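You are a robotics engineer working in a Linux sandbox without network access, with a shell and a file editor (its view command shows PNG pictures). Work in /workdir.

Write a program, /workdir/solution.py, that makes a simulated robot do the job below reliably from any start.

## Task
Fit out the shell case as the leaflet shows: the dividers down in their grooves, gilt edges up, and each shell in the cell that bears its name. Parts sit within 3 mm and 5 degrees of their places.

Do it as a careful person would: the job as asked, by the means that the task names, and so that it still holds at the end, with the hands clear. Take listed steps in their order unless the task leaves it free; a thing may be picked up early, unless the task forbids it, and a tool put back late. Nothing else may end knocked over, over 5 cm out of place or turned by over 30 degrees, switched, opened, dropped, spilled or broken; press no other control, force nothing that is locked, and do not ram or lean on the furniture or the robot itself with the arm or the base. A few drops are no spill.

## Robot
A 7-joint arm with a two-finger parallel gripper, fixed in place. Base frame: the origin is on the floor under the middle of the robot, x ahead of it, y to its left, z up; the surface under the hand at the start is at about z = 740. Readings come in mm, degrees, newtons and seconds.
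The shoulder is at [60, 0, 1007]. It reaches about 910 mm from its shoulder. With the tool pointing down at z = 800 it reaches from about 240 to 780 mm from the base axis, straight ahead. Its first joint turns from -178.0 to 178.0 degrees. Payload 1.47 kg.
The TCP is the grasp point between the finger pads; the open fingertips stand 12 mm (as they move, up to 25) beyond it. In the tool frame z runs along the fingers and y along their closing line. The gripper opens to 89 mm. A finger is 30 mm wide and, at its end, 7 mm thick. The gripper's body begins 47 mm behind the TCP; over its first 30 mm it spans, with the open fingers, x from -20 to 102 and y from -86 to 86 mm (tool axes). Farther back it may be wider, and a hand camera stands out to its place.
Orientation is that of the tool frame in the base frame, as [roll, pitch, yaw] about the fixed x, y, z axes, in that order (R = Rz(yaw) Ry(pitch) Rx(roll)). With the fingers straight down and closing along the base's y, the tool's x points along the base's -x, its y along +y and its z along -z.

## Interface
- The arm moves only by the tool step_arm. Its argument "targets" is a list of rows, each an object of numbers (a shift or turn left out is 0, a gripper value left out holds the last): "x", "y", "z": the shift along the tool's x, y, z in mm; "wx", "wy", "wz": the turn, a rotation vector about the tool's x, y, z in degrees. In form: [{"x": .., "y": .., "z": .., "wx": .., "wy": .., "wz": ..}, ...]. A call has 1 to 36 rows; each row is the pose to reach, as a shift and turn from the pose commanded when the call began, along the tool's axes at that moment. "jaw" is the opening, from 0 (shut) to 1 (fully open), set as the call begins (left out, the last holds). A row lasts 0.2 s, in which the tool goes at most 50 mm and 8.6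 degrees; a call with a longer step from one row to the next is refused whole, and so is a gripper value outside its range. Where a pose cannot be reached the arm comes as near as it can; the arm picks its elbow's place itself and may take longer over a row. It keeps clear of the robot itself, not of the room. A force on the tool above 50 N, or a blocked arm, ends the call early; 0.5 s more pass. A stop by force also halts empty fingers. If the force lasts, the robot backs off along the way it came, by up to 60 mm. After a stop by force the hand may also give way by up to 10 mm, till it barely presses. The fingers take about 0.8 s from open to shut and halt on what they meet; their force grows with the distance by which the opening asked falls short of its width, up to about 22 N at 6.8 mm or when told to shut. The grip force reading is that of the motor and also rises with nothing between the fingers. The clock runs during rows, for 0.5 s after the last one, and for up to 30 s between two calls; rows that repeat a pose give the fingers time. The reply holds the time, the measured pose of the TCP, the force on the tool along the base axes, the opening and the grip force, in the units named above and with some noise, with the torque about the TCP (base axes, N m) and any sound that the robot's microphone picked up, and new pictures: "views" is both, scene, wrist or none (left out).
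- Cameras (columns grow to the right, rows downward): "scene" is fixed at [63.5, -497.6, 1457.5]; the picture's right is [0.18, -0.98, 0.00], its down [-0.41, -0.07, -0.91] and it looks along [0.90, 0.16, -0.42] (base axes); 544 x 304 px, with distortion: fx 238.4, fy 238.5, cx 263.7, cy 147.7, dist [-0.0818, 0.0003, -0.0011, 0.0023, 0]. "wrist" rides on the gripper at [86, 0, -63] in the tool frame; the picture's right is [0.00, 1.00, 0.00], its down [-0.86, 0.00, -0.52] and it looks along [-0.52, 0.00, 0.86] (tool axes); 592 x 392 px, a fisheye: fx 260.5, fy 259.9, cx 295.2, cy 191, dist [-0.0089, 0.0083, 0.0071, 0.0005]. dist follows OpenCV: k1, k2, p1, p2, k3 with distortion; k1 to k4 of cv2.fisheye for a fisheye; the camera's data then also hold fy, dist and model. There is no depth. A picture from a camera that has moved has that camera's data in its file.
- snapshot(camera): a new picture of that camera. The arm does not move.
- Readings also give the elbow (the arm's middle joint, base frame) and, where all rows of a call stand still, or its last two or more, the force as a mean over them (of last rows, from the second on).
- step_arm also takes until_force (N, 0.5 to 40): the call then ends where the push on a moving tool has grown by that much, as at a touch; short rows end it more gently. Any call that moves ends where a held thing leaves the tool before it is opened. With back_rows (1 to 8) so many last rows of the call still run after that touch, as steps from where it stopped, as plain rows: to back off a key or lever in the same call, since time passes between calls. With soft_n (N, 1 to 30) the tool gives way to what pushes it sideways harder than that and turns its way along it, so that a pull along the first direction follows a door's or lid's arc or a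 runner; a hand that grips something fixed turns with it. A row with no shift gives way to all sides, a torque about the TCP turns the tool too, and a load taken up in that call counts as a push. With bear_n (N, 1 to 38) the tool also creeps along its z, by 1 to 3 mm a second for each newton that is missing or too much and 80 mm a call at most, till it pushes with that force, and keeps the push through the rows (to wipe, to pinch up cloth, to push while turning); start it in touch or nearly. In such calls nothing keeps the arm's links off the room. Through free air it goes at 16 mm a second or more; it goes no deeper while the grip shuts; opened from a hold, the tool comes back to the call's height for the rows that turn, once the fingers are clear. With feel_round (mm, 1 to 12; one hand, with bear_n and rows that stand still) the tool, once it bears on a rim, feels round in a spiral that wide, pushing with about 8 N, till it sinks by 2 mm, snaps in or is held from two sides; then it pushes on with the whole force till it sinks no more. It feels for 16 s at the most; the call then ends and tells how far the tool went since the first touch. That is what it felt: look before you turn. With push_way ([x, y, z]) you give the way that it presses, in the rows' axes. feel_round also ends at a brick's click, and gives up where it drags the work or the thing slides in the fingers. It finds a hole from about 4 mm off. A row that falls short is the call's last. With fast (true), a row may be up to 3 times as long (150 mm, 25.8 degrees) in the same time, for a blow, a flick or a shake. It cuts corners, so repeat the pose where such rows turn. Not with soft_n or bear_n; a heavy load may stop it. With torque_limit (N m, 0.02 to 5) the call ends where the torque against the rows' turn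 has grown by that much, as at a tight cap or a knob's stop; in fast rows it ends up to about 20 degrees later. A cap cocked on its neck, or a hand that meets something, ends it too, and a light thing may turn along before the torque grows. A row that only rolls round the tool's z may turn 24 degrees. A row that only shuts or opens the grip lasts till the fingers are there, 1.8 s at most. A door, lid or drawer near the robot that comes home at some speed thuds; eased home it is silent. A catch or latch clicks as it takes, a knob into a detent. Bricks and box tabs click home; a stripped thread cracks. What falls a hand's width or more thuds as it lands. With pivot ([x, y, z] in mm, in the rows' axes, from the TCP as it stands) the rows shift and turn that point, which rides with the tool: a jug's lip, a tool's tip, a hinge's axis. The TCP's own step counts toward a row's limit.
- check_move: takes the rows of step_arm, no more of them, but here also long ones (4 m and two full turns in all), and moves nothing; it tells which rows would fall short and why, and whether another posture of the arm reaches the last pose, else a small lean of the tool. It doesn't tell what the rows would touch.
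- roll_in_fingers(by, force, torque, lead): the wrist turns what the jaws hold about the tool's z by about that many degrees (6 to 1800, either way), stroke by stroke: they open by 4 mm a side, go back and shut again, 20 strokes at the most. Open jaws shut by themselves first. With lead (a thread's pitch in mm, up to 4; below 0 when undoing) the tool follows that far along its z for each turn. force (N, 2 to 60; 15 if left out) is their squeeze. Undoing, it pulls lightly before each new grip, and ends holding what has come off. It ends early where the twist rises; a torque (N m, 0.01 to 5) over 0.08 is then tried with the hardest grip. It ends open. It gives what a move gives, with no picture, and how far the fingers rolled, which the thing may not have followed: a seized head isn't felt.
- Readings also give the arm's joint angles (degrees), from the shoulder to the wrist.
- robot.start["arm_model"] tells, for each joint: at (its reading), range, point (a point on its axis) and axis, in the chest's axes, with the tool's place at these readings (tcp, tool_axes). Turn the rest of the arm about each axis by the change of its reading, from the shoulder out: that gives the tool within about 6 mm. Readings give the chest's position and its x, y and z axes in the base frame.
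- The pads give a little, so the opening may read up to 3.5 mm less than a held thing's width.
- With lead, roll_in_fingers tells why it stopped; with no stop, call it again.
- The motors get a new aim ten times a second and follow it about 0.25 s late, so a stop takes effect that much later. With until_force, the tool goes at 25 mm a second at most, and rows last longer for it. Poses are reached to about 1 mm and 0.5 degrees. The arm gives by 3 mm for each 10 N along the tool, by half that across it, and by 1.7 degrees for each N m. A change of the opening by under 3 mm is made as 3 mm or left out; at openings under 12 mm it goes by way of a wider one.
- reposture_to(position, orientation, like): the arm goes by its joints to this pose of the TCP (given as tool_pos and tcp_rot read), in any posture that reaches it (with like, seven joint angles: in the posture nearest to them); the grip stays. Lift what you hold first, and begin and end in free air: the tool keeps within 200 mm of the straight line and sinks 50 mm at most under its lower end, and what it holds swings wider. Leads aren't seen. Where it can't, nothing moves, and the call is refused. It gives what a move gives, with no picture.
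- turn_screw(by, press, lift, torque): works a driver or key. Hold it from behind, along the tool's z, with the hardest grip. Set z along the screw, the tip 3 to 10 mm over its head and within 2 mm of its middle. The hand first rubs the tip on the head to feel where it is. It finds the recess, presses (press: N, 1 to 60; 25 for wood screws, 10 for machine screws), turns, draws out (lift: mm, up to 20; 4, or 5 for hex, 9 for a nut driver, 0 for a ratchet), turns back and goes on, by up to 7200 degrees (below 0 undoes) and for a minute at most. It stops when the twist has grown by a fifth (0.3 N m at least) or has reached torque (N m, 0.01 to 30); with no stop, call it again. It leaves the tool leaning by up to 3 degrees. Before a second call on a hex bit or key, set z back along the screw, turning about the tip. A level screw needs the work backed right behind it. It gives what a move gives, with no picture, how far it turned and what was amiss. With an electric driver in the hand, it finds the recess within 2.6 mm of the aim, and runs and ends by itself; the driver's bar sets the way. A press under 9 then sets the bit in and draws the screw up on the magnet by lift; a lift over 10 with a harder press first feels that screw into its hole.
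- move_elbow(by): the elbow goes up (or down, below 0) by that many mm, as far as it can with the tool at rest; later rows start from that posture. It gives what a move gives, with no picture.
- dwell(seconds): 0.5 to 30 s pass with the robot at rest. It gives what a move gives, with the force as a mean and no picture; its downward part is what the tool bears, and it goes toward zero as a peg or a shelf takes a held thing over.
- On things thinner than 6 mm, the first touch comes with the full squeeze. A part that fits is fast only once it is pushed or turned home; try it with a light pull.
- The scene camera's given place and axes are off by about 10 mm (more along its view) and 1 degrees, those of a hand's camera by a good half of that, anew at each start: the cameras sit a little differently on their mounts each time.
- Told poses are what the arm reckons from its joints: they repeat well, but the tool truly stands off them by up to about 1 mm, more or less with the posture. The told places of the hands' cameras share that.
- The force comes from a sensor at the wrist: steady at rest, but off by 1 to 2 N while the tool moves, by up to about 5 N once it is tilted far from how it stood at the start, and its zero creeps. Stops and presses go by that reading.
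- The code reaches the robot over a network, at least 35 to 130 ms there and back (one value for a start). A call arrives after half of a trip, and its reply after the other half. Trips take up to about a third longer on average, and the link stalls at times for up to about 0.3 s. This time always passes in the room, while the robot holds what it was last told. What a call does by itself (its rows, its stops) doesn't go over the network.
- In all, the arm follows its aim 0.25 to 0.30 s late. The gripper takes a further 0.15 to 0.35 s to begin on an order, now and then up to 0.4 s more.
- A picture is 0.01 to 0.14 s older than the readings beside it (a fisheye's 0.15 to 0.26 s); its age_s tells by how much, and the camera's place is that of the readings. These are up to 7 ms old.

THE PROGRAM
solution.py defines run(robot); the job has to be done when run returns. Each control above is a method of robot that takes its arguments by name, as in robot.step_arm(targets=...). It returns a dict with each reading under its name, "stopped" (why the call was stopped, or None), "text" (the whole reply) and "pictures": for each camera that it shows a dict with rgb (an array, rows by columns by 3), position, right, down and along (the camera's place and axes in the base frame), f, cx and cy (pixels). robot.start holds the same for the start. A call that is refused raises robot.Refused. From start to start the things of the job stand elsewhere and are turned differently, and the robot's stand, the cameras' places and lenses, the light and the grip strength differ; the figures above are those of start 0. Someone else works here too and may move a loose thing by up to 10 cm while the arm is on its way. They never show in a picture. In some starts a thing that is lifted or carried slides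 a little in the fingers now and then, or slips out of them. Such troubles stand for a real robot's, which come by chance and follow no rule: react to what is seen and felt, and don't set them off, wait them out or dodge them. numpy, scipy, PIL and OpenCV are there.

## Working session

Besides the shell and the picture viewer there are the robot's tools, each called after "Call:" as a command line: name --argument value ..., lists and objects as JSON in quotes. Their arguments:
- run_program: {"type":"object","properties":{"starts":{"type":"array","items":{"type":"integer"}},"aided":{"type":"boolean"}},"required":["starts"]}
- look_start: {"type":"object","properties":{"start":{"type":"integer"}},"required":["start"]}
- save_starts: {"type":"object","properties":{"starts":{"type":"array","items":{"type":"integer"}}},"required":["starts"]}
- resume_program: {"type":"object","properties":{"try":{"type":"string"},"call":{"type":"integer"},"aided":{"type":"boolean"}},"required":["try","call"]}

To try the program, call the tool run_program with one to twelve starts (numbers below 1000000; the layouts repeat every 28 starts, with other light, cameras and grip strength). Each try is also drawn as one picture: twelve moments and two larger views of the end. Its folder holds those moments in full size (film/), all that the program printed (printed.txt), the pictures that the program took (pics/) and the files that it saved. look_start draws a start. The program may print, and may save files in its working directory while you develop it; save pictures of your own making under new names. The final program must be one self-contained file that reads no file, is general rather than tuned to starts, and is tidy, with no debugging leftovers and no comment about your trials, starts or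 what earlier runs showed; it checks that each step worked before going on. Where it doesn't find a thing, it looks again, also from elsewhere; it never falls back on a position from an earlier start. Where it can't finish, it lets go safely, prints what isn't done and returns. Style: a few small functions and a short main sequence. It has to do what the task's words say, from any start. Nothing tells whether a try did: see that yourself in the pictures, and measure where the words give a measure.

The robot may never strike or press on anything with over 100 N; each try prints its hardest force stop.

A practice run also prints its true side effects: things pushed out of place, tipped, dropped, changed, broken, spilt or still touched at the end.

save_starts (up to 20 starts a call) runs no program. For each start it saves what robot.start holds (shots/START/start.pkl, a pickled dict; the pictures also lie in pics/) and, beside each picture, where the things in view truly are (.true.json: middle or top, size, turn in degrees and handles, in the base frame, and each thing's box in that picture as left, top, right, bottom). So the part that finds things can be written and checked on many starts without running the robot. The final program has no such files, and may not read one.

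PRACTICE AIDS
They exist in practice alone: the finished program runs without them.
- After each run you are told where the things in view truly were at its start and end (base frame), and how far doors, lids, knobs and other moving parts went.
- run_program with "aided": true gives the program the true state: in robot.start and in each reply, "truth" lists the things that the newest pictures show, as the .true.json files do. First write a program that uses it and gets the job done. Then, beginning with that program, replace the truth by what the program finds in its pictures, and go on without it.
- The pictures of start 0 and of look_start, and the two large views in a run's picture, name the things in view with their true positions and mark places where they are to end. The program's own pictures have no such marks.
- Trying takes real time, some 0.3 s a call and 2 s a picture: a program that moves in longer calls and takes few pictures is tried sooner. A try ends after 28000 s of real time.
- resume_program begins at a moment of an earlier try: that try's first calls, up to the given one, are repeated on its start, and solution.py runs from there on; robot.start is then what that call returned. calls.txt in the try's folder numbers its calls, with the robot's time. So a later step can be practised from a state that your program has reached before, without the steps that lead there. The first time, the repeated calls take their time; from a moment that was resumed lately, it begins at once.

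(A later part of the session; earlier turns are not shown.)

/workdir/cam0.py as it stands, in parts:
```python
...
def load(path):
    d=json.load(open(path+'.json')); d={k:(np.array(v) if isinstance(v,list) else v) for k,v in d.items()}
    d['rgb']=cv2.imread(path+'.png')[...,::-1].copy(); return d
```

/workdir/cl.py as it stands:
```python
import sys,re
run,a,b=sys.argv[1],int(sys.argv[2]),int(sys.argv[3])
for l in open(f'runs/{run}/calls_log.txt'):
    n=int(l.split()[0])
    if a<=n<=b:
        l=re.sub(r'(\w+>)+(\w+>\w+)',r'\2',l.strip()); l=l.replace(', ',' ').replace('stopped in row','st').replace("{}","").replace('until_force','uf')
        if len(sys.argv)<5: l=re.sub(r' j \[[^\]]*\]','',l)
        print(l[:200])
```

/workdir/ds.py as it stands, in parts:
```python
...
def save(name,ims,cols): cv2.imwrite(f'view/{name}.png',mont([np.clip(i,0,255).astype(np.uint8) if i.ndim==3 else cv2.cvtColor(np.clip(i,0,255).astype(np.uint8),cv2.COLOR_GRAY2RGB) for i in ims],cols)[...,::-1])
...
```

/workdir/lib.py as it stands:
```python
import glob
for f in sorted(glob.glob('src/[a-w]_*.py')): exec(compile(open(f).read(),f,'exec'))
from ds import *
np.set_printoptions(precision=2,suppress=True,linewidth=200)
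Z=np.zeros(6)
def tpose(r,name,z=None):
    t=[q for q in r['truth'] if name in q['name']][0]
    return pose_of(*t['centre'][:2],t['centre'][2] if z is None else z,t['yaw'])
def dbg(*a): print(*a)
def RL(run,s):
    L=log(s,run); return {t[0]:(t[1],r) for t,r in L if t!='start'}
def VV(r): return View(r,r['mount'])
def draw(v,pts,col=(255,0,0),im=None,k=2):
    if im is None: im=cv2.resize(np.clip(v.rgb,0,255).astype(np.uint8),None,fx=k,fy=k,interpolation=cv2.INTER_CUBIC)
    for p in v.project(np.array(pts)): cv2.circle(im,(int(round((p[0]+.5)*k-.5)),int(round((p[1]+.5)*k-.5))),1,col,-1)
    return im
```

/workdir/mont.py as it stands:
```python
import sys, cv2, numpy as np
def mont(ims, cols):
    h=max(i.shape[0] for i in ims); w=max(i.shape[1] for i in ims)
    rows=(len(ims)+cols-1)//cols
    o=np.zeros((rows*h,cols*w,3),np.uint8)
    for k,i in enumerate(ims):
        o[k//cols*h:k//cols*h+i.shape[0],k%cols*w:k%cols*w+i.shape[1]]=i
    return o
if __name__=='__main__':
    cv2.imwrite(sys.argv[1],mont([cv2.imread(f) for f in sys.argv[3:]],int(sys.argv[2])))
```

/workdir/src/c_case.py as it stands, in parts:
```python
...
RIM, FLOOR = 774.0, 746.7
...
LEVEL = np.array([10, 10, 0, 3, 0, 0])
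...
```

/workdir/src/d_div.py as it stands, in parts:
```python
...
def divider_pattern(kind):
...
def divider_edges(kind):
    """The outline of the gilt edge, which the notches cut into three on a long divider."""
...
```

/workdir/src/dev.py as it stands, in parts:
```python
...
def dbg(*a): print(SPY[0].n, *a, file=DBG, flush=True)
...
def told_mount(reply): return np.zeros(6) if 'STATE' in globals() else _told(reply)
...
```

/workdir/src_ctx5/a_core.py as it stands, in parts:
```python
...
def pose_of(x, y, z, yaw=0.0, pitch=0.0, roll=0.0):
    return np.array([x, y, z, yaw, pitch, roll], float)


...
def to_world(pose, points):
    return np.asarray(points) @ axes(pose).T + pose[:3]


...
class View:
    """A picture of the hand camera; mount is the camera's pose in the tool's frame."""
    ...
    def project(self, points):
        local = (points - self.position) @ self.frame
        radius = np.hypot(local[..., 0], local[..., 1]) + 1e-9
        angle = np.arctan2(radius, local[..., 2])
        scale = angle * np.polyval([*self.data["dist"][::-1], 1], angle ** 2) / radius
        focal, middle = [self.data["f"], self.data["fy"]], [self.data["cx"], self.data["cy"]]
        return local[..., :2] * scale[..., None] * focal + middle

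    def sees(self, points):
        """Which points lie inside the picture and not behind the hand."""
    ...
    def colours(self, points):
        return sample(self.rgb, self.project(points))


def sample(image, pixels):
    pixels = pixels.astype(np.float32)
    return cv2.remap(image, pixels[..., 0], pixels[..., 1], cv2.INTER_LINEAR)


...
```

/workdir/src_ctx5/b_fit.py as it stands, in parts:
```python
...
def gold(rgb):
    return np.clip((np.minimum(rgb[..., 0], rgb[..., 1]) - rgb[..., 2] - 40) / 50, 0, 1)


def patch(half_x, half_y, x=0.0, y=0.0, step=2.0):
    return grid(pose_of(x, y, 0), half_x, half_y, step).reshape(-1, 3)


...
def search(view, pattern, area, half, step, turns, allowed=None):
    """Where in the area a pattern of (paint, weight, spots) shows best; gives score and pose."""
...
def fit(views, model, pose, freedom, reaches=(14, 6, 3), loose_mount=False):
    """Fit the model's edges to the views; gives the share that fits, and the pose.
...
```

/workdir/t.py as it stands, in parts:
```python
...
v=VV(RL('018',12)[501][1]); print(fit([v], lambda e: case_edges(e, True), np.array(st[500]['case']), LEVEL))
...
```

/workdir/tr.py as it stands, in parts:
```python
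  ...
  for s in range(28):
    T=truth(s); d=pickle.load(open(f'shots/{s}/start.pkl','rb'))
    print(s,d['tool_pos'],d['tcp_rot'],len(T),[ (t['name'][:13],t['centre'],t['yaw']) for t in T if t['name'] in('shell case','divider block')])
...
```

View /workdir/view/a.png

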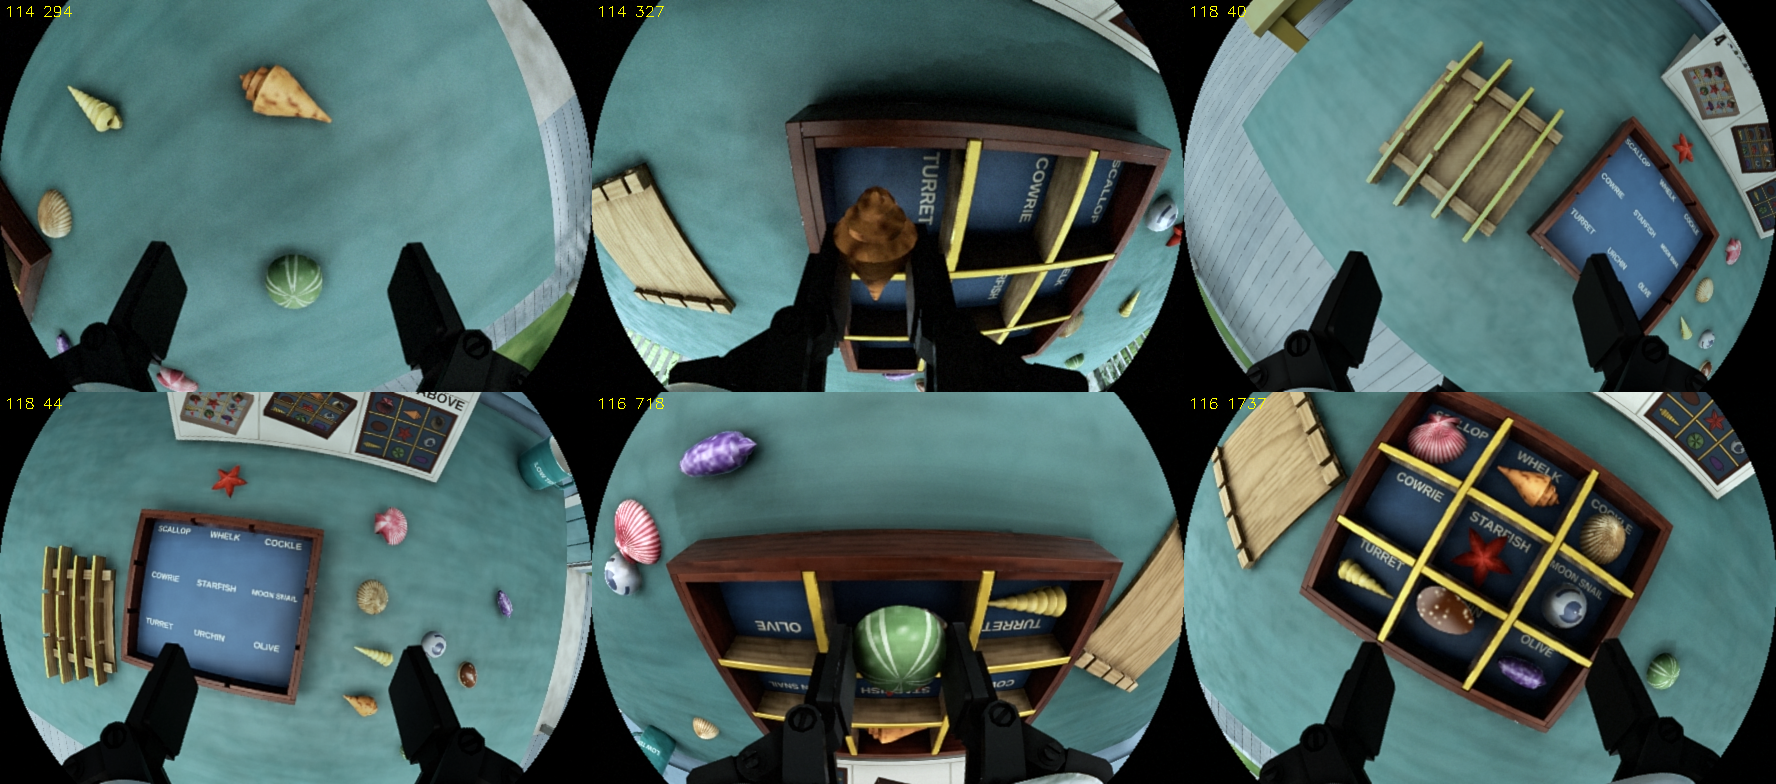

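Call:
save_starts --starts '[200,201,202,203,204,205,206,207,208,209,210,211,212,213,214,215,216,217,218,219]'

```text
shots/200: start.pkl, pics/000_scene.true.json, pics/000_wrist.true.json
shots/201: start.pkl, pics/000_scene.true.json, pics/000_wrist.true.json
shots/202: start.pkl, pics/000_scene.true.json, pics/000_wrist.true.json
shots/203: start.pkl, pics/000_scene.true.json, pics/000_wrist.true.json
shots/204: start.pkl, pics/000_scene.true.json, pics/000_wrist.true.json
shots/205: start.pkl, pics/000_scene.true.json, pics/000_wrist.true.json
shots/206: start.pkl, pics/000_scene.true.json, pics/000_wrist.true.json
shots/207: start.pkl, pics/000_scene.true.json, pics/000_wrist.true.json
shots/208: start.pkl, pics/000_scene.true.json, pics/000_wrist.true.json
shots/209: start.pkl, pics/000_scene.true.json, pics/000_wrist.true.json
shots/210: start.pkl, pics/000_scene.true.json, pics/000_wrist.true.json
shots/211: start.pkl, pics/000_scene.true.json, pics/000_wrist.true.json
shots/212: start.pkl, pics/000_scene.true.json, pics/000_wrist.true.json
shots/213: start.pkl, pics/000_scene.true.json, pics/000_wrist.true.json
shots/214: start.pkl, pics/000_scene.true.json, pics/000_wrist.true.json
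shots/215: start.pkl, pics/000_scene.true.json, pics/000_wrist.true.json
shots/216: start.pkl, pics/000_scene.true.json, pics/000_wrist.true.json
shots/217: start.pkl, pics/000_scene.true.json, pics/000_wrist.true.json
shots/218: start.pkl, pics/000_scene.true.json, pics/000_wrist.true.json
shots/219: start.pkl, pics/000_scene.true.json, pics/000_wrist.true.json
```

```bash
cd /workdir && cat ds.py; ls shots | wc -l; python - <<'P'
from lib import *
L=RL('027',118)
for k in (40,48,52,56):
    st,r=L[k]; v=VV(r); print(k,st[-4:-1])
    for t in r['truth']:
        if 'divider' in t['name'] and 'block' not in t['name']:
            p=pose_of(*t['centre'][:2],RIM,t['yaw']); kind=t['name'].split()[0]
            c=v.colours(to_world(p,patch(100,0))[None])[0]; w=v.colours(to_world(p,patch(100,0,y=9))[None])[0]
            sc,rough=search(v,divider_pattern(kind),p,(30,12),1.5,np.arange(-3,3.1,.75))
            print('  ',kind,np.median(c,0).round(),np.median(w,0).round(),gold(c).mean().round(2),round(sc,2),round(fit([v],divider_edges(kind),p,LEVEL,(8,5,3))[0],2))
    if k==48: break
P
```

```text
import pickle,glob,numpy as np,cv2
from mont import mont
STARTS=[1,2,3,4,5,7,9,13,15,17,25,27]
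def log(s,run='007'): return pickle.load(open(f'runs/{run}_start{s}/log.pkl','rb'))
def pics(L,tag): return [r for t,r in L if t!='start' and tag in t[1]]
def save(name,ims,cols): cv2.imwrite(f'view/{name}.png',mont([np.clip(i,0,255).astype(np.uint8) if i.ndim==3 else cv2.cvtColor(np.clip(i,0,255).astype(np.uint8),cv2.COLOR_GRAY2RGB) for i in ims],cols)[...,::-1])
def alltruth(L):
    T={}
    for t,r in L:
        for q in r.get('truth',[]): T.setdefault(q['name'],q)
    return T
48
40 ['racked_dividers', 'seek', 'look_from']
   long [166. 193. 123.] [131. 137. 118.] 0.14 0.24 0.62
   long [166. 194. 125.] [123. 113.  87.] 0.14 0.24 0.5
   short [166. 193. 123.] [125. 116.  88.] 0.18 0.25 0.56
   short [166. 193. 122.] [102.  93.  71.] 0.2 0.26 0.64
48 ['racked_dividers', 'look_down', 'look_from']
   long [177. 204. 140.] [102. 130. 123.] 0.22 0.34 0.6
   long [177. 204. 146.] [129. 121.  94.] 0.22 0.37 0.53
   short [177. 204. 134.] [115. 105.  80.] 0.26 0.36 0.66
   short [177. 187. 102.] [76. 69. 51.] 0.66 0.63 0.99
```

```bash
cd /workdir && cat > col.py <<'P'
from lib import *
import json,os
rows=[]
def do(tag,r,truth,mount):
    v=View(r,mount); raw=v.data['rgb'].astype(np.float32)
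    red,green,blue=raw.transpose(2,0,1); table=(green>40)&(green>1.2*red)&(np.abs(blue-green)<0.14*green)
    g,w=[],[]
    for t in truth:
        if 'divider' in t['name'] and 'block' not in t['name'] and t['tilt']<2 and t['centre'][2]<762:
            p=pose_of(*t['centre'][:2],RIM,t['yaw'])
            pts=to_world(p,patch(95,0))[None]
            if v.sees(pts).mean()<.9: continue
            best=max(np.arange(-9,9.1,1),key=lambda d:(lambda c:(c[:,0]+c[:,1]-c[:,2]).mean())(sample(raw,v.project(to_world(p,patch(95,0,y=d))[None]))[0]))
            g.append(np.median(sample(raw,v.project(to_world(p,patch(95,0,y=best))[None]))[0],0))
            w.append(np.median(sample(raw,v.project(to_world(p,patch(60,0,y=best+24)-[0,0,28])[None]))[0],0))
    if g: rows.append((tag,np.median(raw[table],0),table.mean(),np.array(g),np.array(w)))
for d in sorted(glob.glob('shots/*')):
    r=pickle.load(open(d+'/start.pkl','rb')); do(d,r,json.load(open(d+'/pics/000_wrist.true.json'))['things'],told_mount(r))
for d in sorted(glob.glob('runs/027*')):
    L=RL('027',int(d.split('start')[1]))
    for k in [k for k in L if L[k][0][-4:-1]==['racked_dividers','look_down','look_from']][:1]: do(d[9:],L[k][1],L[k][1]['truth'],L[k][1]['mount'])
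for tag,t,m,g,w in sorted(rows,key=lambda r:r[1][1])[::2]: print(tag[-8:],t.astype(int),'gilt',g[g[:,2].argmin()].astype(int),g[g[:,2].argmax()].astype(int),'wood',np.median(w,0).astype(int))
P
python col.py
```

```text
shots/27 [ 74 106 100] gilt [120 101  55] [110 109  73] wood [62 41 13]
start121 [ 77 114 113] gilt [202 183  84] [215 196  99] wood [103  84  58]
start128 [ 82 115 103] gilt [205 177  76] [220 196  98] wood [108  83  52]
hots/210 [ 76 117 123] gilt [126 112  64] [118 135 109] wood [157 137  77]
shots/5 [ 71 118 125] gilt [226 213 120] [208 204 135] wood [138 123  72]
start119 [ 81 121 122] gilt [195 179  84] [201 186  90] wood [83 74 51]
start116 [ 92 122 112] gilt [220 182  75] [222 184  78] wood [104  76  47]
hots/214 [ 87 123 117] gilt [61 37  5] [107  82  38] wood [59 35  6]
shots/9 [ 80 123 123] gilt [142 124  66] [142 145 103] wood [129 109  49]
shots/17 [ 89 125 123] gilt [177 151  81] [183 154  81] wood [80 54 12]
shots/4 [ 83 125 127] gilt [107  90  43] [141 129  64] wood [78 59 32]
hots/204 [ 81 126 130] gilt [192 175 106] [192 175 106] wood [57 41 22]
shots/3 [ 83 127 132] gilt [165 147  89] [168 162 114] wood [72 53 24]
hots/213 [ 86 128 137] gilt [87 67 23] [157 138  71] wood [62 46 27]
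shots/26 [ 82 130 143] gilt [196 180 110] [196 180 110] wood [61 44 27]
shots/0 [ 93 133 131] gilt [205 177  82] [203 176  88] wood [116  93  61]
hots/207 [ 89 134 134] gilt [187 164  80] [195 173  86] wood [94 82 54]
start114 [ 98 134 124] gilt [223 200  97] [237 217 128] wood [137 109  73]
hots/209 [ 87 136 147] gilt [202 177  97] [200 181 100] wood [123 102  76]
shots/10 [ 91 139 146] gilt [221 200 121] [195 189 131] wood [64 46 22]
start124 [ 96 139 133] gilt [253 241 141] [254 245 148] wood [136 112  81]
shots/6 [ 99 142 134] gilt [213 184  86] [203 177 101] wood [119  97  62]
start122 [100 143 141] gilt [240 220 110] [254 246 149] wood [137 125  91]
shots/11 [ 93 145 151] gilt [214 197 102] [213 200 116] wood [98 91 64]
shots/18 [104 150 147] gilt [215 189 100] [227 202 105] wood [142 116  69]
hots/203 [104 152 154] gilt [234 204 100] [239 209 105] wood [113  90  61]
```

```bash
cd /workdir && python - <<'P'
import glob,re,collections
for d in sorted(glob.glob('runs/018_*')+glob.glob('runs/027_*')):
    out=[];name=None
    for l in open(d+'/dbg.txt'):
        m=re.search(r'^(\d+) +took (\w+).*pitch (\S+) .* gap (\S+)',l)
        if m: name,g,p=m[2],float(m[4]),m[3]
        m=re.search(r'^(\d+) +laid.* met (\S+) .*\] (\S+)',l)
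        if m:
            met=float(m[2]); dg=float(m[3])-g
            if met>2.4 or abs(dg)>0.45: out.append(f'{name}@{m[1]} met{met} dg{dg:.1f}')
        m=re.search(r'^(\d+) TROUBLE.*held thing',l)
        if m: out.append(f'LOST-{name}(p{p if name else ""})@{m[1]}')
    print(d[5:],' | '.join(out))
P
for a in "027_start122 306 311" "027_start128 295 301" "027_start120 493 496" "027_start116 407 411"; do python cl.py $a | sed -E 's/ e \[[^]]*\]//' | cut -c1-150; done
```

```text
018_start0 LOST-None(p)@154 | urchin@559 met4.8 dg-0.2
018_start1 moon@639 met2.7 dg0.0
018_start10 cockle@309 met2.6 dg-0.5 | olive@523 met2.5 dg0.0
018_start11 starfish@417 met-0.2 dg-0.7
018_start12 turret@749 met28.3 dg-1.2
018_start2 LOST-cowrie(p0)@328
018_start3 
018_start5 LOST-moon(p0)@559
018_start6 scallop@400 met0.5 dg-0.9 | LOST-starfish(p10)@607 | turret@723 met1.5 dg-0.8
018_start8 
027_start114 cowrie@383 met3.1 dg0.0 | turret@791 met27.8 dg0.0 | turret@853 met27.2 dg0.0
027_start116 scallop@365 met8.2 dg0.0 | LOST-scallop(p10)@411 | turret@601 met1.8 dg-0.7 | urchin@720 met21.9 dg0.0 | urchin@768 met22.5 dg0.0 | moon@835 met7.3 dg-1.9 | moon@880 met6.1 dg-1.2 | scallop@976 met8.1 dg0.0 | scallop@1029 met9.1 dg-0.3 | urchin@1228 met21.8 dg0.0 | urchin@1276 met22.3 dg0.0 | LOST-scallop(p10)@1400 | urchin@1658 met22.4 dg0.0 | urchin@1706 met24.6 dg0.0
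027_start118 
027_start119 
027_start120 LOST-moon(p0)@496
027_start121 
027_start122 LOST-cowrie(p0)@310 | urchin@424 met2.5 dg0.0
027_start123 
027_start124 LOST-None(p)@247 | cowrie@365 met3.4 dg0.0 | LOST-starfish(p10)@458 | LOST-starfish(p10)@472 | LOST-starfish(p10)@647 | LOST-starfish(p10)@661
027_start126 starfish@551 met0.5 dg-0.5
027_start128 LOST-cowrie(p10)@300 | whelk@484 met4.0 dg0.0
027_start129 
306 475.7 take_shell>feel_down [432.4 -58.7 764.2 -42.5 0.1 -0.0] F [0.4 0.1 -0.1] [-0.01 0.05 0.01] g 40.8 0.0 {'uf': 3.0} st 6: the force on the too
307 476.6 place_shell>take_shell [432.3 -58.8 767.3 -42.5 0.1 -0.0] F [0.2 0.4 -0.4] [-0.05 0.03 0.0] g 40.8 0.0 
308 478.0 close_on>open_to [432.3 -58.8 767.3 -42.5 0.1 -0.0] F [0.1 0.4 -0.3] [-0.05 0.02 0.0] g 31.6 24.2 {'jaw': 0.24056931847229746}
309 479.6 place_shell>take_shell [432.1 -59.0 812.9 -42.6 0.1 -0.0] F [0.3 0.0 -0.7] [0.0 0.05 0.01] g 31.6 23.5 
310 483.2 lay_in_cell>travel [534.6 272.5 814.0 70.4 -0.2 -0.0] F [0.2 0.1 -0.3] [-0.01 0.02 0.01] g 21.6 0.0  st 15: the held thing left the tool; th
311 484.0 let_go>withdraw [534.7 272.7 814.5 70.3 -0.1 0.0] F [0.3 0.1 -0.5] [0.0 0.04 0.01] g 21.6 0.1 
295 475.7 place_shell>take_shell [800.0 -141.0 769.2 -35.4 10.1 0.2] F [0.3 -0.3 -0.3] [0.06 0.04 0.0] g 39.9 0.0 
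296 477.3 close_on>open_to [800.1 -140.9 769.0 -35.3 10.1 -0.3] F [0.2 -0.6 -0.1] [0.11 0.04 0.03] g 31.5 25.1 {'jaw': 0.24056931847229746}
297 479.0 place_shell>take_shell [800.1 -140.6 814.7 -35.3 9.7 -0.1] F [0.0 -0.5 -0.5] [0.08 0.01 0.02] g 31.5 25.2 
298 482.6 lay_in_cell>travel [601.1 236.5 816.5 -89.6 10.0 -0.1] F [0.5 -0.6 0.2] [0.1 0.07 -0.01] g 31.5 25.5 
299 484.4 lay_in_cell>look [600.3 237.0 816.2 -89.7 10.0 -0.1] F [1.0 -0.6 -0.4] [0.09 0.15 -0.02] g 31.5 25.7 
300 485.1 place_shell>lay_in_cell [601.0 236.5 815.3 -89.6 10.0 -0.1] F [0.9 -0.8 0.3] [0.13 0.13 -0.02] g 21.2 0.0  st 1: the held thing left the too
301 485.9 let_go>withdraw [601.1 236.6 815.5 -89.6 10.0 -0.1] F [0.9 -0.6 0.2] [0.1 0.12 -0.02] g 21.2 0.0 
493 785.3 take_shell>feel_down [626.4 51.3 763.3 41.0 -0.0 0.0] F [0.0 0.3 0.9] [-0.06 0.02 -0.01] g 49.9 0.1 {'uf': 3.0} st 6: the force on the tool 
494 786.1 place_shell>take_shell [626.1 51.1 766.7 41.0 -0.0 0.0] F [0.0 0.4 0.3] [-0.07 0.0 -0.01] g 49.9 0.1 
495 787.6 close_on>open_to [626.1 51.2 766.9 41.0 -0.0 0.0] F [0.0 0.4 0.4] [-0.07 0.01 -0.01] g 39.1 25.1 {'jaw': 0.34402926484231194}
496 789.3 place_shell>take_shell [625.9 51.0 811.6 41.1 0.1 0.0] F [0.1 0.2 0.1] [-0.03 0.02 -0.01] g 28.8 0.1  st 5: the held thing left the tool; th
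407 656.2 take_shell>feel_down [343.8 -39.3 762.3 -135.4 10.0 -0.2] F [-0.3 0.3 1.3] [0.0 -0.02 0.03] g 65.0 0.1 {'uf': 3.0} st 6: the force on the to
408 657.0 place_shell>take_shell [343.8 -39.6 763.6 -135.4 10.0 -0.2] F [0.0 -0.3 0.1] [0.03 0.0 0.01] g 65.0 0.0 
409 658.5 close_on>open_to [344.7 -39.4 764.6 -135.4 9.8 0.0] F [-0.2 0.3 4.0] [0.07 0.0 0.03] g 54.3 22.3 {'jaw': 0.5098839009424228}
410 660.1 place_shell>take_shell [343.9 -39.6 813.1 -135.4 9.9 -0.0] F [0.1 0.1 0.1] [-0.02 0.0 0.01] g 54.3 22.7 
411 662.5 lay_in_cell>travel [491.3 153.1 812.7 -74.3 10.3 0.0] F [-0.3 0.2 0.0] [-0.02 -0.04 0.02] g 44.8 0.1  st 8: the held thing left the tool; th
```

```bash
cd /workdir && grep -n "scallop" runs/027_start116/dbg.txt | head -8 | cut -c1-130; python - <<'P'
from lib import *
L=RL('027',116); St=pickle.load(open('runs/027_start116/states.pkl','rb'))
ims=[]
for k in [k for k in L if 345<k<366]:
    st,r=L[k]; v=VV(r); t=[q for q in r['truth'] if 'scallop' in q['name']][0]; c=[q for q in r['truth'] if q['name']=='shell case']
    print(k,st[-2:],t['centre'],t['yaw'],t['tilt'],v.tool, c and (c[0]['centre'],c[0]['yaw']), St[k+1]['case'])
    im=np.clip(v.rgb,0,255).astype(np.uint8).copy(); ims.append(im)
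save('a',ims[-2:],2)
P
python cl.py 027_start116 361 366 j| sed -E 's/ e \[[^]]*\]//' | cut -c1-180
```

```text
45:351  see scallop 0.59 0.96 [348.2 -35.8 740.  134.3]
46:360   took scallop turn 90.0 pitch 10 w 54.4 open 64.5 gap 54.3 ground 0.2 [-0.8, 0.2, 3.0]
48:365 TROUBLE the scallop does not go into its cell
49:378  see scallop 0.0 0.0 [630.  378.  746.7 524.5]
50:400  see scallop 0.58 0.95 [347.7 -35.7 740.  134.5]
51:409   took scallop turn 90.0 pitch 10 w 54.4 open 64.5 gap 54.3 ground -0.1 [-0.2, 0.3, 4.0]
146:937  see scallop 0.0 0.0 [338.7  -8.4 740.  318.6]
147:957  see scallop 0.59 0.99 [463.7 112.4 740.  204. ]
347 ['look_from', 'look'] [349.0, -36.0, 747.0] 134.0 0 [366.4 256.3 979.9  39.7   0.1  -0.1] ([595.0, 303.0, 757.0], -92.0) [595.37, 302.951, 774.0, 268.588, -0.0, 0.0]
351 ['look_from', 'look'] [349.0, -36.0, 747.0] 134.0 0 [286.5 -73.5 839.8  34.7   4.9   0.2] ([595.0, 303.0, 757.0], -92.0) [595.37, 302.951, 774.0, 268.588, -0.0, 0.0]
363 ['lay_in_cell', 'look'] [663.0, 382.0, 796.0] -91.0 0 [668.2 381.6 812.9  -1.4   9.9  -0. ] ([595.0, 303.0, 757.0], -92.0) [586.138, 302.326, 774.0, 268.593, -0.0, 0.0]
361 575.2 place_shell>take_shell [344.1 -39.9 812.4 -135.6 10.1 0.0] F [-0.2 -0.2 -0.4] [0.01 0.0 0.01] g 54.3 27.3 j [-5 -14 1 159 -11 42 140] 
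362 579.3 lay_in_cell>travel [668.6 381.9 813.0 -1.3 9.8 -0.0] F [0.1 -0.2 -0.2] [0.01 0.02 0.0] g 54.3 26.8 j [20 57 24 62 -30 58 48] 
363 580.4 lay_in_cell>look [668.2 381.6 812.9 -1.4 9.9 -0.0] F [-0.2 -0.2 -0.6] [0.01 -0.03 0.01] g 54.3 27.6 j [20 57 24 62 -30 58 49] 
364 581.4 place_shell>lay_in_cell [660.6 381.1 807.3 -1.4 9.9 -0.0] F [-0.2 -0.1 -0.4] [-0.01 -0.03 0.01] g 54.3 27.7 j [20 56 24 66 -30 56 50] 
365 583.2 lay_in_cell>feel_down [660.6 382.2 798.1 -1.4 9.8 -0.0] F [0.0 0.2 -0.1] [-0.02 0.0 0.0] g 54.3 28.1 j [20 56 24 65 -30 56 50] {'uf': 3.0} st 5: the force on the tool cha
366 584.2 let_go>travel [660.2 381.6 849.8 -1.4 9.8 -0.0] F [0.1 -0.1 -0.6] [0.0 0.02 0.01] g 54.3 27.3 j [20 52 24 64 -29 61 48] 
```

View /workdir/view/a.png

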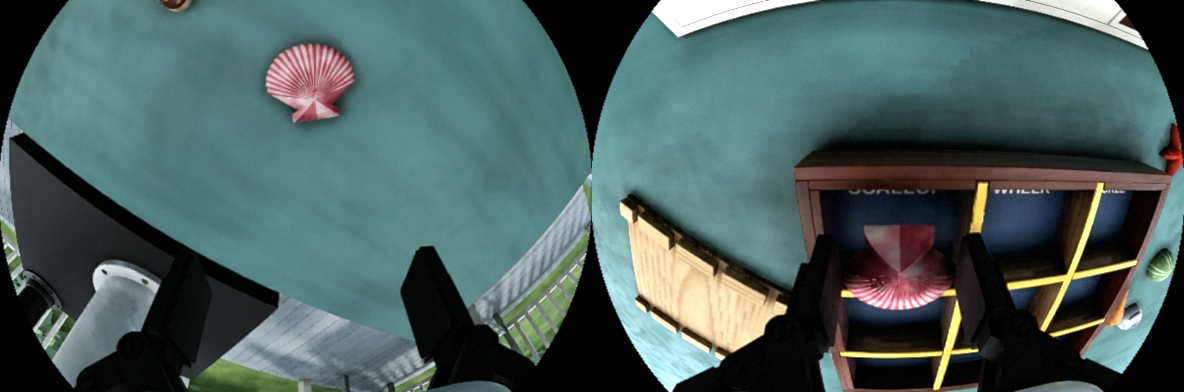

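```bash
cd /workdir && wc -l src/*.py && cat src/a_core.py src/b_fit.py
```

```text
  284 src/a_core.py
  117 src/b_fit.py
  244 src/c_case.py
  233 src/d_div.py
   54 src/dev.py
  124 src/e_shellsee.py
  269 src/f_shellmove.py
   27 src/x_collect.py
   25 src/x_drop.py
   57 src/x_flip.py
   53 src/x_grip.py
   53 src/x_ins.py
   49 src/x_main.py
   48 src/x_nudge.py
   25 src/x_prof.py
   51 src/x_tumble.py
    7 src/x_up.py
 1720 total
"""Fit out the shell case: long dividers, short dividers, then the nine shells.

Lengths are in mm and angles in degrees. A pose is [x, y, z, yaw, pitch, roll]; for the tool,
yaw is the heading of its camera side, and pitch and roll lean the fingers ahead and to the left.
"""
import itertools

import cv2
import numpy as np
from scipy import ndimage, optimize
from scipy.spatial.transform import Rotation

TABLE = 740.0
SHOULDER = np.array([60.0, 0.0, 1007.0])
FULL_GAP = 89.0
TEAL = np.float32([86, 130, 130])
UP = np.array([0.0, 0.0, 1.0, 0.0, 0.0, 0.0])


class Trouble(Exception):
    """A step did not work as planned."""


# ---------------------------------------------------------------- geometry

def wrap(angle, period=360.0):
    return (angle + period / 2) % period - period / 2


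def heading(angle):
    return np.array([np.cos(np.radians(angle)), np.sin(np.radians(angle))])


def bearing(vector):
    return np.degrees(np.arctan2(vector[1], vector[0]))


def azimuth(point):
    return bearing(point[:2] - SHOULDER[:2])


def distance(a, b):
    return np.hypot(a[0] - b[0], a[1] - b[1])


def unit(vectors):
    return vectors / np.linalg.norm(vectors, axis=-1, keepdims=True)


def pose_of(x, y, z, yaw=0.0, pitch=0.0, roll=0.0):
    return np.array([x, y, z, yaw, pitch, roll], float)


def axes(pose):
    return Rotation.from_euler("ZYX", [pose[3], -pose[4], pose[5]], degrees=True).as_matrix()


def tool_axes(pose):
    return axes(pose) * [1, -1, -1]


def to_world(pose, points):
    return np.asarray(points) @ axes(pose).T + pose[:3]


def to_local(pose, points):
    return (np.asarray(points) - pose[:3]) @ axes(pose)


def pose_from(position, frame, near=0.0):
    """The pose with these axes; of the yaws that are full turns apart, the one nearest to near."""
    yaw, pitch, roll = Rotation.from_matrix(frame).as_euler("ZYX", degrees=True)
    return pose_of(*position, near + wrap(yaw - near), -pitch, roll)


def compose(a, b):
    """The pose b, given in the frame a, as a pose in the frame that a is given in."""
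    return pose_from(to_world(a, b[:3]), axes(a) @ axes(b), a[3] + b[3])


def inverse(pose):
    return pose_from(to_local(pose, np.zeros(3)), axes(pose).T, -pose[3])


def relative(frame, pose):
    return compose(inverse(frame), pose)


def moved(pose, ahead=0.0, left=0.0, up=0.0, turn=0.0):
    """The pose shifted level along and across its heading, raised and turned."""
    shift = ahead * heading(pose[3]) + left * heading(pose[3] + 90)
    return pose + pose_of(*shift, up, turn)


def turned_about(pose, pivot, angle):
    return compose(pose_of(*pivot[:2], 0, angle), pose - pose_of(*pivot[:2], 0))


def aligned(pose, yaw):
    """The pose, or the same turned end for end, whichever heads nearer to the yaw."""
    return moved(pose, turn=yaw + wrap(pose[3] - yaw, 180) - pose[3])


def unwound(pose):
    """The same tool pose, with the yaw that keeps the last joint nearest to its middle."""
    return pose + pose_of(0, 0, 0, azimuth(pose) + wrap(pose[3] - azimuth(pose)) - pose[3])


def tip_length(gap):
    """How far the fingertips stand beyond the TCP; they swing on links of 55 mm."""
    return np.sqrt(55.0 ** 2 - ((gap - 18) / 2) ** 2) - 29.7


def reachable(pose, spare=0.0):
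    """Whether the arm takes this tool pose, elbow up and clear of its limits, with some to spare."""
    frame = tool_axes(pose)
    fingers = frame[:, 2]
    flange = pose[:3] - 247 * fingers - SHOULDER
    forearm = unit(flange)
    for _ in range(4):
        offset = unit(forearm - (forearm @ fingers) * fingers)
        wrist = flange - 76 * offset
        span, out = np.linalg.norm(wrist), np.hypot(*wrist[:2])
        bend = np.arccos(np.clip((span ** 2 + 351.2 ** 2 - 297.7 ** 2) / (702.4 * span), -1, 1))
        slope = np.arctan2(wrist[2], out) - bend - np.radians(12.7)
        forearm = np.r_[wrist[:2] / out * np.cos(slope), np.sin(slope)]
    near = azimuth(pose) - pose[3]
    last_joint = near + wrap(-bearing(offset @ frame) - near)
    return (160 + spare < span < 642 - spare and out > 115 + spare and abs(last_joint) < 162
            and forearm @ fingers < np.cos(np.radians(14 + spare)) and offset @ flange > 0)


# ---------------------------------------------------------------- pictures

def balanced(rgb):
    """The picture with its exposure and colour cast evened out on the teal table."""
    red, green, blue = rgb.transpose(2, 0, 1)
    table = (green > 40) & (green > 1.2 * red) & (np.abs(blue - green) < 0.14 * green)
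    return rgb * TEAL / np.median(rgb[table], axis=0) if table.sum() > 2000 else rgb


class View:
    """A picture of the hand camera; mount is the camera's pose in the tool's frame."""

    def __init__(self, reply, mount):
        self.data = reply["pictures"]["wrist"]
        self.rgb = balanced(self.data["rgb"].astype(np.float32))
        self.tool, self.gap = measured_pose(reply), reply["finger_gap"]
        self.remount(mount)

    def remount(self, mount):
        camera = compose(self.tool, mount)
        self.mount, self.position, self.frame = mount, camera[:3], axes(camera)

    def project(self, points):
        local = (points - self.position) @ self.frame
        radius = np.hypot(local[..., 0], local[..., 1]) + 1e-9
        angle = np.arctan2(radius, local[..., 2])
        scale = angle * np.polyval([*self.data["dist"][::-1], 1], angle ** 2) / radius
        focal, middle = [self.data["f"], self.data["fy"]], [self.data["cx"], self.data["cy"]]
        return local[..., :2] * scale[..., None] * focal + middle

    def sees(self, points):
        """Which points lie inside the picture and not behind the hand."""
        pixels = self.project(points)
        height, width = self.rgb.shape[:2]
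        inside = (pixels[..., 1] > 3) & (pixels[..., 1] < height - 45)
        inside &= np.hypot(pixels[..., 0] - width / 2, pixels[..., 1] - height / 2) < 0.47 * width
        eye = to_local(self.tool, self.position)
        ray = to_local(self.tool, points) - eye
        for front in (17.0, -17.0):
            part = (front - eye[0]) / np.minimum(ray[..., :1], -1e-6)
            hit = eye + ray * part
            side, above_tip = np.abs(hit[..., 1]) - self.gap / 2, hit[..., 2] + tip_length(self.gap)
            inside &= ~((part[..., 0] < 1) & (above_tip > -3) & (side > -5)
                        & (side < np.where(above_tip > 36, 60, 16)))
        return inside

    def colours(self, points):
        return sample(self.rgb, self.project(points))


def sample(image, pixels):
    pixels = pixels.astype(np.float32)
    return cv2.remap(image, pixels[..., 0], pixels[..., 1], cv2.INTER_LINEAR)


def grid(pose, half_x, half_y, step):
    """A raster of points in the pose's plane; columns run along its x, rows along its y."""
    x, y = np.meshgrid(np.arange(-half_x, half_x + step / 2, step),
                       np.arange(-half_y, half_y + step / 2, step))
    return to_world(pose, np.dstack([x, y, 0 * x]))


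# ---------------------------------------------------------------- the arm

def measured_pose(reply):
    frame = Rotation.from_euler("xyz", reply["tcp_rot"], degrees=True).as_matrix() * [1, -1, -1]
    place = np.array(reply["tool_pos"])
    return pose_from(place, frame, azimuth(place) - reply["joint angles"][6])


def told_mount(reply):
    camera = reply["pictures"]["wrist"]
    frame = np.array([camera[key] for key in ("right", "down", "along")]).T
    return relative(measured_pose(reply), pose_from(camera["position"], frame))


class Arm:
    """Moves the tool to poses in the base frame; aim is the pose last commanded."""

    def __init__(self, robot):
        self.robot, self.reply = robot, robot.start
        self.aim, self.mount = self.pose, told_mount(self.reply)

    @property
    def pose(self):
        return measured_pose(self.reply)

    @property
    def gap(self):
        return self.reply["finger_gap"]

    @property
    def force(self):
        return np.array(self.reply["force"])

    @property
    def holding(self):
        return self.gap > 3 and self.reply["grip_force"] > 8

    def follow(self, poses, **options):
        """Run the poses as the rows of one call. True if the call was stopped early."""
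        frame, rows = tool_axes(self.aim), []
        for pose in poses:
            turn = Rotation.from_matrix(frame.T @ tool_axes(pose)).as_rotvec(degrees=True)
            shift = (pose - self.aim)[:3] @ frame
            rows.append(dict(zip(("x", "y", "z", "wx", "wy", "wz"), np.r_[shift, turn].tolist())))
        self.reply = self.robot.step_arm(targets=rows, **options)
        stopped = self.reply["stopped"] is not None
        way = np.concatenate([np.linspace(*row, 50) for row in zip([self.aim, *poses], poses)])
        self.aim = way[np.linalg.norm(way - self.pose, axis=1).argmin() if stopped else -1]
        if np.any(np.abs(self.pose - self.aim) > [6, 6, 6, 3, 3, 3]):
            self.aim, stopped = self.pose, True
        return stopped

    def slide(self, goal, step=40.0, **options):
        """Go straight to the goal, by at most step a row. True if stopped on the way."""
        change = goal - self.aim
        count = max(np.linalg.norm(change[:3]) / step, np.abs(change[3:]).sum() / 8, 1)
        poses = np.linspace(self.aim, goal, int(np.ceil(count)) + 1)[1:]
        return any(self.follow(poses[i:i + 20], **options) for i in range(0, len(poses), 20))

    def go(self, goal, step=40.0, **options):
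        if self.slide(goal, step, **options):
            raise Trouble(f"the arm stopped on its way: {self.reply['stopped']}")

    def feel_down(self, goal, beyond, force=3.0):
        """Come down on the goal, or up to beyond it. Gives how far over it something was met."""
        for height, step in ((5, 3), (-beyond, 1.5)):
            if self.aim[2] > goal[2] + height:
                if self.slide(goal + height * UP, step, until_force=force):
                    break
        return self.pose[2] - goal[2]

    def open_to(self, gap, pose=None):
        poses = [self.aim if pose is None else pose] * 2
        self.follow(poses, jaw=float(np.clip(gap / FULL_GAP, 0, 1)))

    def straighten(self):
        """Take the present pose anew with the elbow up, in line with the shoulder and the hand."""
        way = azimuth(self.aim)
        like = [way, 10, 0, 120, 0, 50, wrap(way - self.aim[3])]
        try:
            self.reply = self.robot.reposture_to(position=self.reply["tool_pos"],
                                                 orientation=self.reply["tcp_rot"],
                                                 like=np.float64(like).tolist())
        except self.robot.Refused:
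            return
        self.aim = self.pose

    def look(self):
        self.follow([self.aim] * 2, views="wrist")
        return View(self.reply, self.mount)


# ---------------------------------------------------------------- finding things by colour

def tint(rgb):
    """Red over green, blue over green and brightness, all as logarithms."""
    red, green, blue = np.moveaxis(np.log(rgb + 12), -1, 0)
    return np.stack([red - green, blue - green, (red + green + blue) / 3], axis=-1)


def paint(usual, spread):
    """A function that tells how like this tint a colour is, from 0 to 1."""
    return lambda rgb: np.exp(-0.5 * np.sum(((tint(rgb) - usual) / spread) ** 2, axis=-1))


CLOTH = paint((-0.38, 0.00, 4.8), (0.12, 0.08, 1.0))
FELT = paint((-0.37, 0.29, 4.8), (0.16, 0.11, 1.0))
ROSEWOOD = paint((0.42, -0.15, 4.2), (0.22, 0.12, 0.7))
PAPER = paint((-0.03, -0.02, 5.3), (0.10, 0.08, 0.5))


def gold(rgb):
    return np.clip((np.minimum(rgb[..., 0], rgb[..., 1]) - rgb[..., 2] - 40) / 50, 0, 1)


def patch(half_x, half_y, x=0.0, y=0.0, step=2.0):
    return grid(pose_of(x, y, 0), half_x, half_y, step).reshape(-1, 3)


def border(half_x, half_y):
    return np.concatenate([patch(half_x, 0, y=side * half_y) for side in (-1, 1)]
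                          + [patch(0, half_y, x=side * half_x) for side in (-1, 1)])


def search(view, pattern, area, half, step, turns, allowed=None):
    """Where in the area a pattern of (paint, weight, spots) shows best; gives score and pose."""
    margin = int(max(np.linalg.norm(spots, axis=1).max() for *_, spots in pattern) / step) + 1
    points = grid(area, half[0] + margin * step, half[1] + margin * step, step)
    colours, seen = view.colours(points), view.sees(points)
    maps = {like: np.float32(like(colours) * seen) for like in {part[0] for part in pattern}}
    middles = points[margin:-margin, margin:-margin]
    wanted = 1 if allowed is None else allowed(middles)
    found = []
    for turn in turns:
        kernels = {like: np.zeros((2 * margin + 1,) * 2, np.float32) for like in maps}
        for like, weight, spots in pattern:
            cells = np.rint(to_world(pose_of(0, 0, 0, turn), spots) / step).astype(int) + margin
            np.add.at(kernels[like], (cells[:, 1], cells[:, 0]), weight / len(spots))
        scores = wanted * sum(cv2.matchTemplate(maps[p], kernels[p], cv2.TM_CCORR) for p in maps)
        best = np.unravel_index(scores.argmax(), scores.shape)
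        found.append((scores[best], pose_of(*middles[best], area[3] + turn)))
    return best_of(found)


def best_of(scored):
    return max(scored, key=lambda item: item[0])


# ---------------------------------------------------------------- measuring things by their edges

def edge(start, end, across, channel, spacing=4.0):
    """Rows of [point, direction, across, channel]; the colour channel rises across the edge."""
    start, end = np.array(start, float), np.array(end, float)
    points = np.linspace(start, end, max(int(np.linalg.norm(end - start) / spacing) + 1, 3))
    return np.array([[point, unit(end - start), across, channel] for point in points])


def trace(view, pose, edges, reach):
    """Look within reach (pixels) of each edge point; gives edges, pixels found and normals."""
    points = to_world(pose, edges[:, 0])
    pixels = view.project(points)
    along, across = (view.project(points + edges[:, i] @ axes(pose).T) - pixels for i in (1, 2))
    normals = unit(along)[:, ::-1] * [1, -1]
    normals *= np.sign(np.sum(normals * across, axis=1, keepdims=True))
    steps = np.arange(-reach - 3, reach + 3.1, 0.5)
    lines = pixels[:, None] + normals[:, None] * steps[:, None]
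    profiles = np.einsum("nkc,nc->nk", sample(view.rgb, lines), edges[:, 3])
    rise = ndimage.gaussian_filter1d(profiles, 1.8, order=1)[:, 5:-5]
    peak = rise[:, 1:-1].argmax(axis=1) + 1
    before, top, after = (rise[np.arange(len(peak)), peak + i] for i in (-1, 0, 1))
    found = view.sees(points) & (top > 1.2) & (top >= np.maximum(before, after))
    shift = steps[peak + 5] + 0.25 * (before - after) / np.minimum(before - 2 * top + after, -1e-6)
    return edges[found], (pixels + normals * shift[:, None])[found], normals[found]


def fit(views, model, pose, freedom, reaches=(14, 6, 3), loose_mount=False):
    """Fit the model's edges to the views; gives the share that fits, and the pose.

    Freedom is how far each value of the pose may be off, along the pose's own axes. The share is
    the smaller of those for edges that face along x and along y.
    """
    scale = np.r_[freedom, np.array([6, 6, 8, 1, 1, 1]) * loose_mount]
    mount, change = views[0].mount, np.zeros(12)

    def placed(change):
        for view in views:
            view.remount(compose(mount, (change * scale)[6:]))
        return compose(pose, (change * scale)[:6])

    def misses(place):
        return np.concatenate([
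            np.sum((view.project(to_world(place, found[:, 0])) - pixels) * normals, axis=1)
            for view, (found, pixels, normals) in zip(views, traces)])

    def count(edges):
        return np.bincount(np.abs(edges[:, 2, :2]).argmax(axis=1), minlength=2)

    place = pose
    for reach in reaches:
        edges = [model(to_local(place, view.position)) for view in views]
        traces = [trace(view, place, rows, reach) for view, rows in zip(views, edges)]
        change = optimize.least_squares(lambda c: np.r_[misses(placed(c)) * 6 / reach, c], change,
                                        loss="soft_l1" if reach > 4 else "cauchy", xtol=1e-4).x
        place = placed(change)
    in_view = sum(count(e[view.sees(to_world(place, e[:, 0]))]) for view, e in zip(views, edges))
    fitting = count(np.concatenate([found for found, *_ in traces])[np.abs(misses(place)) < 1])
    return (fitting / np.maximum(in_view, 3)).min(), place
```

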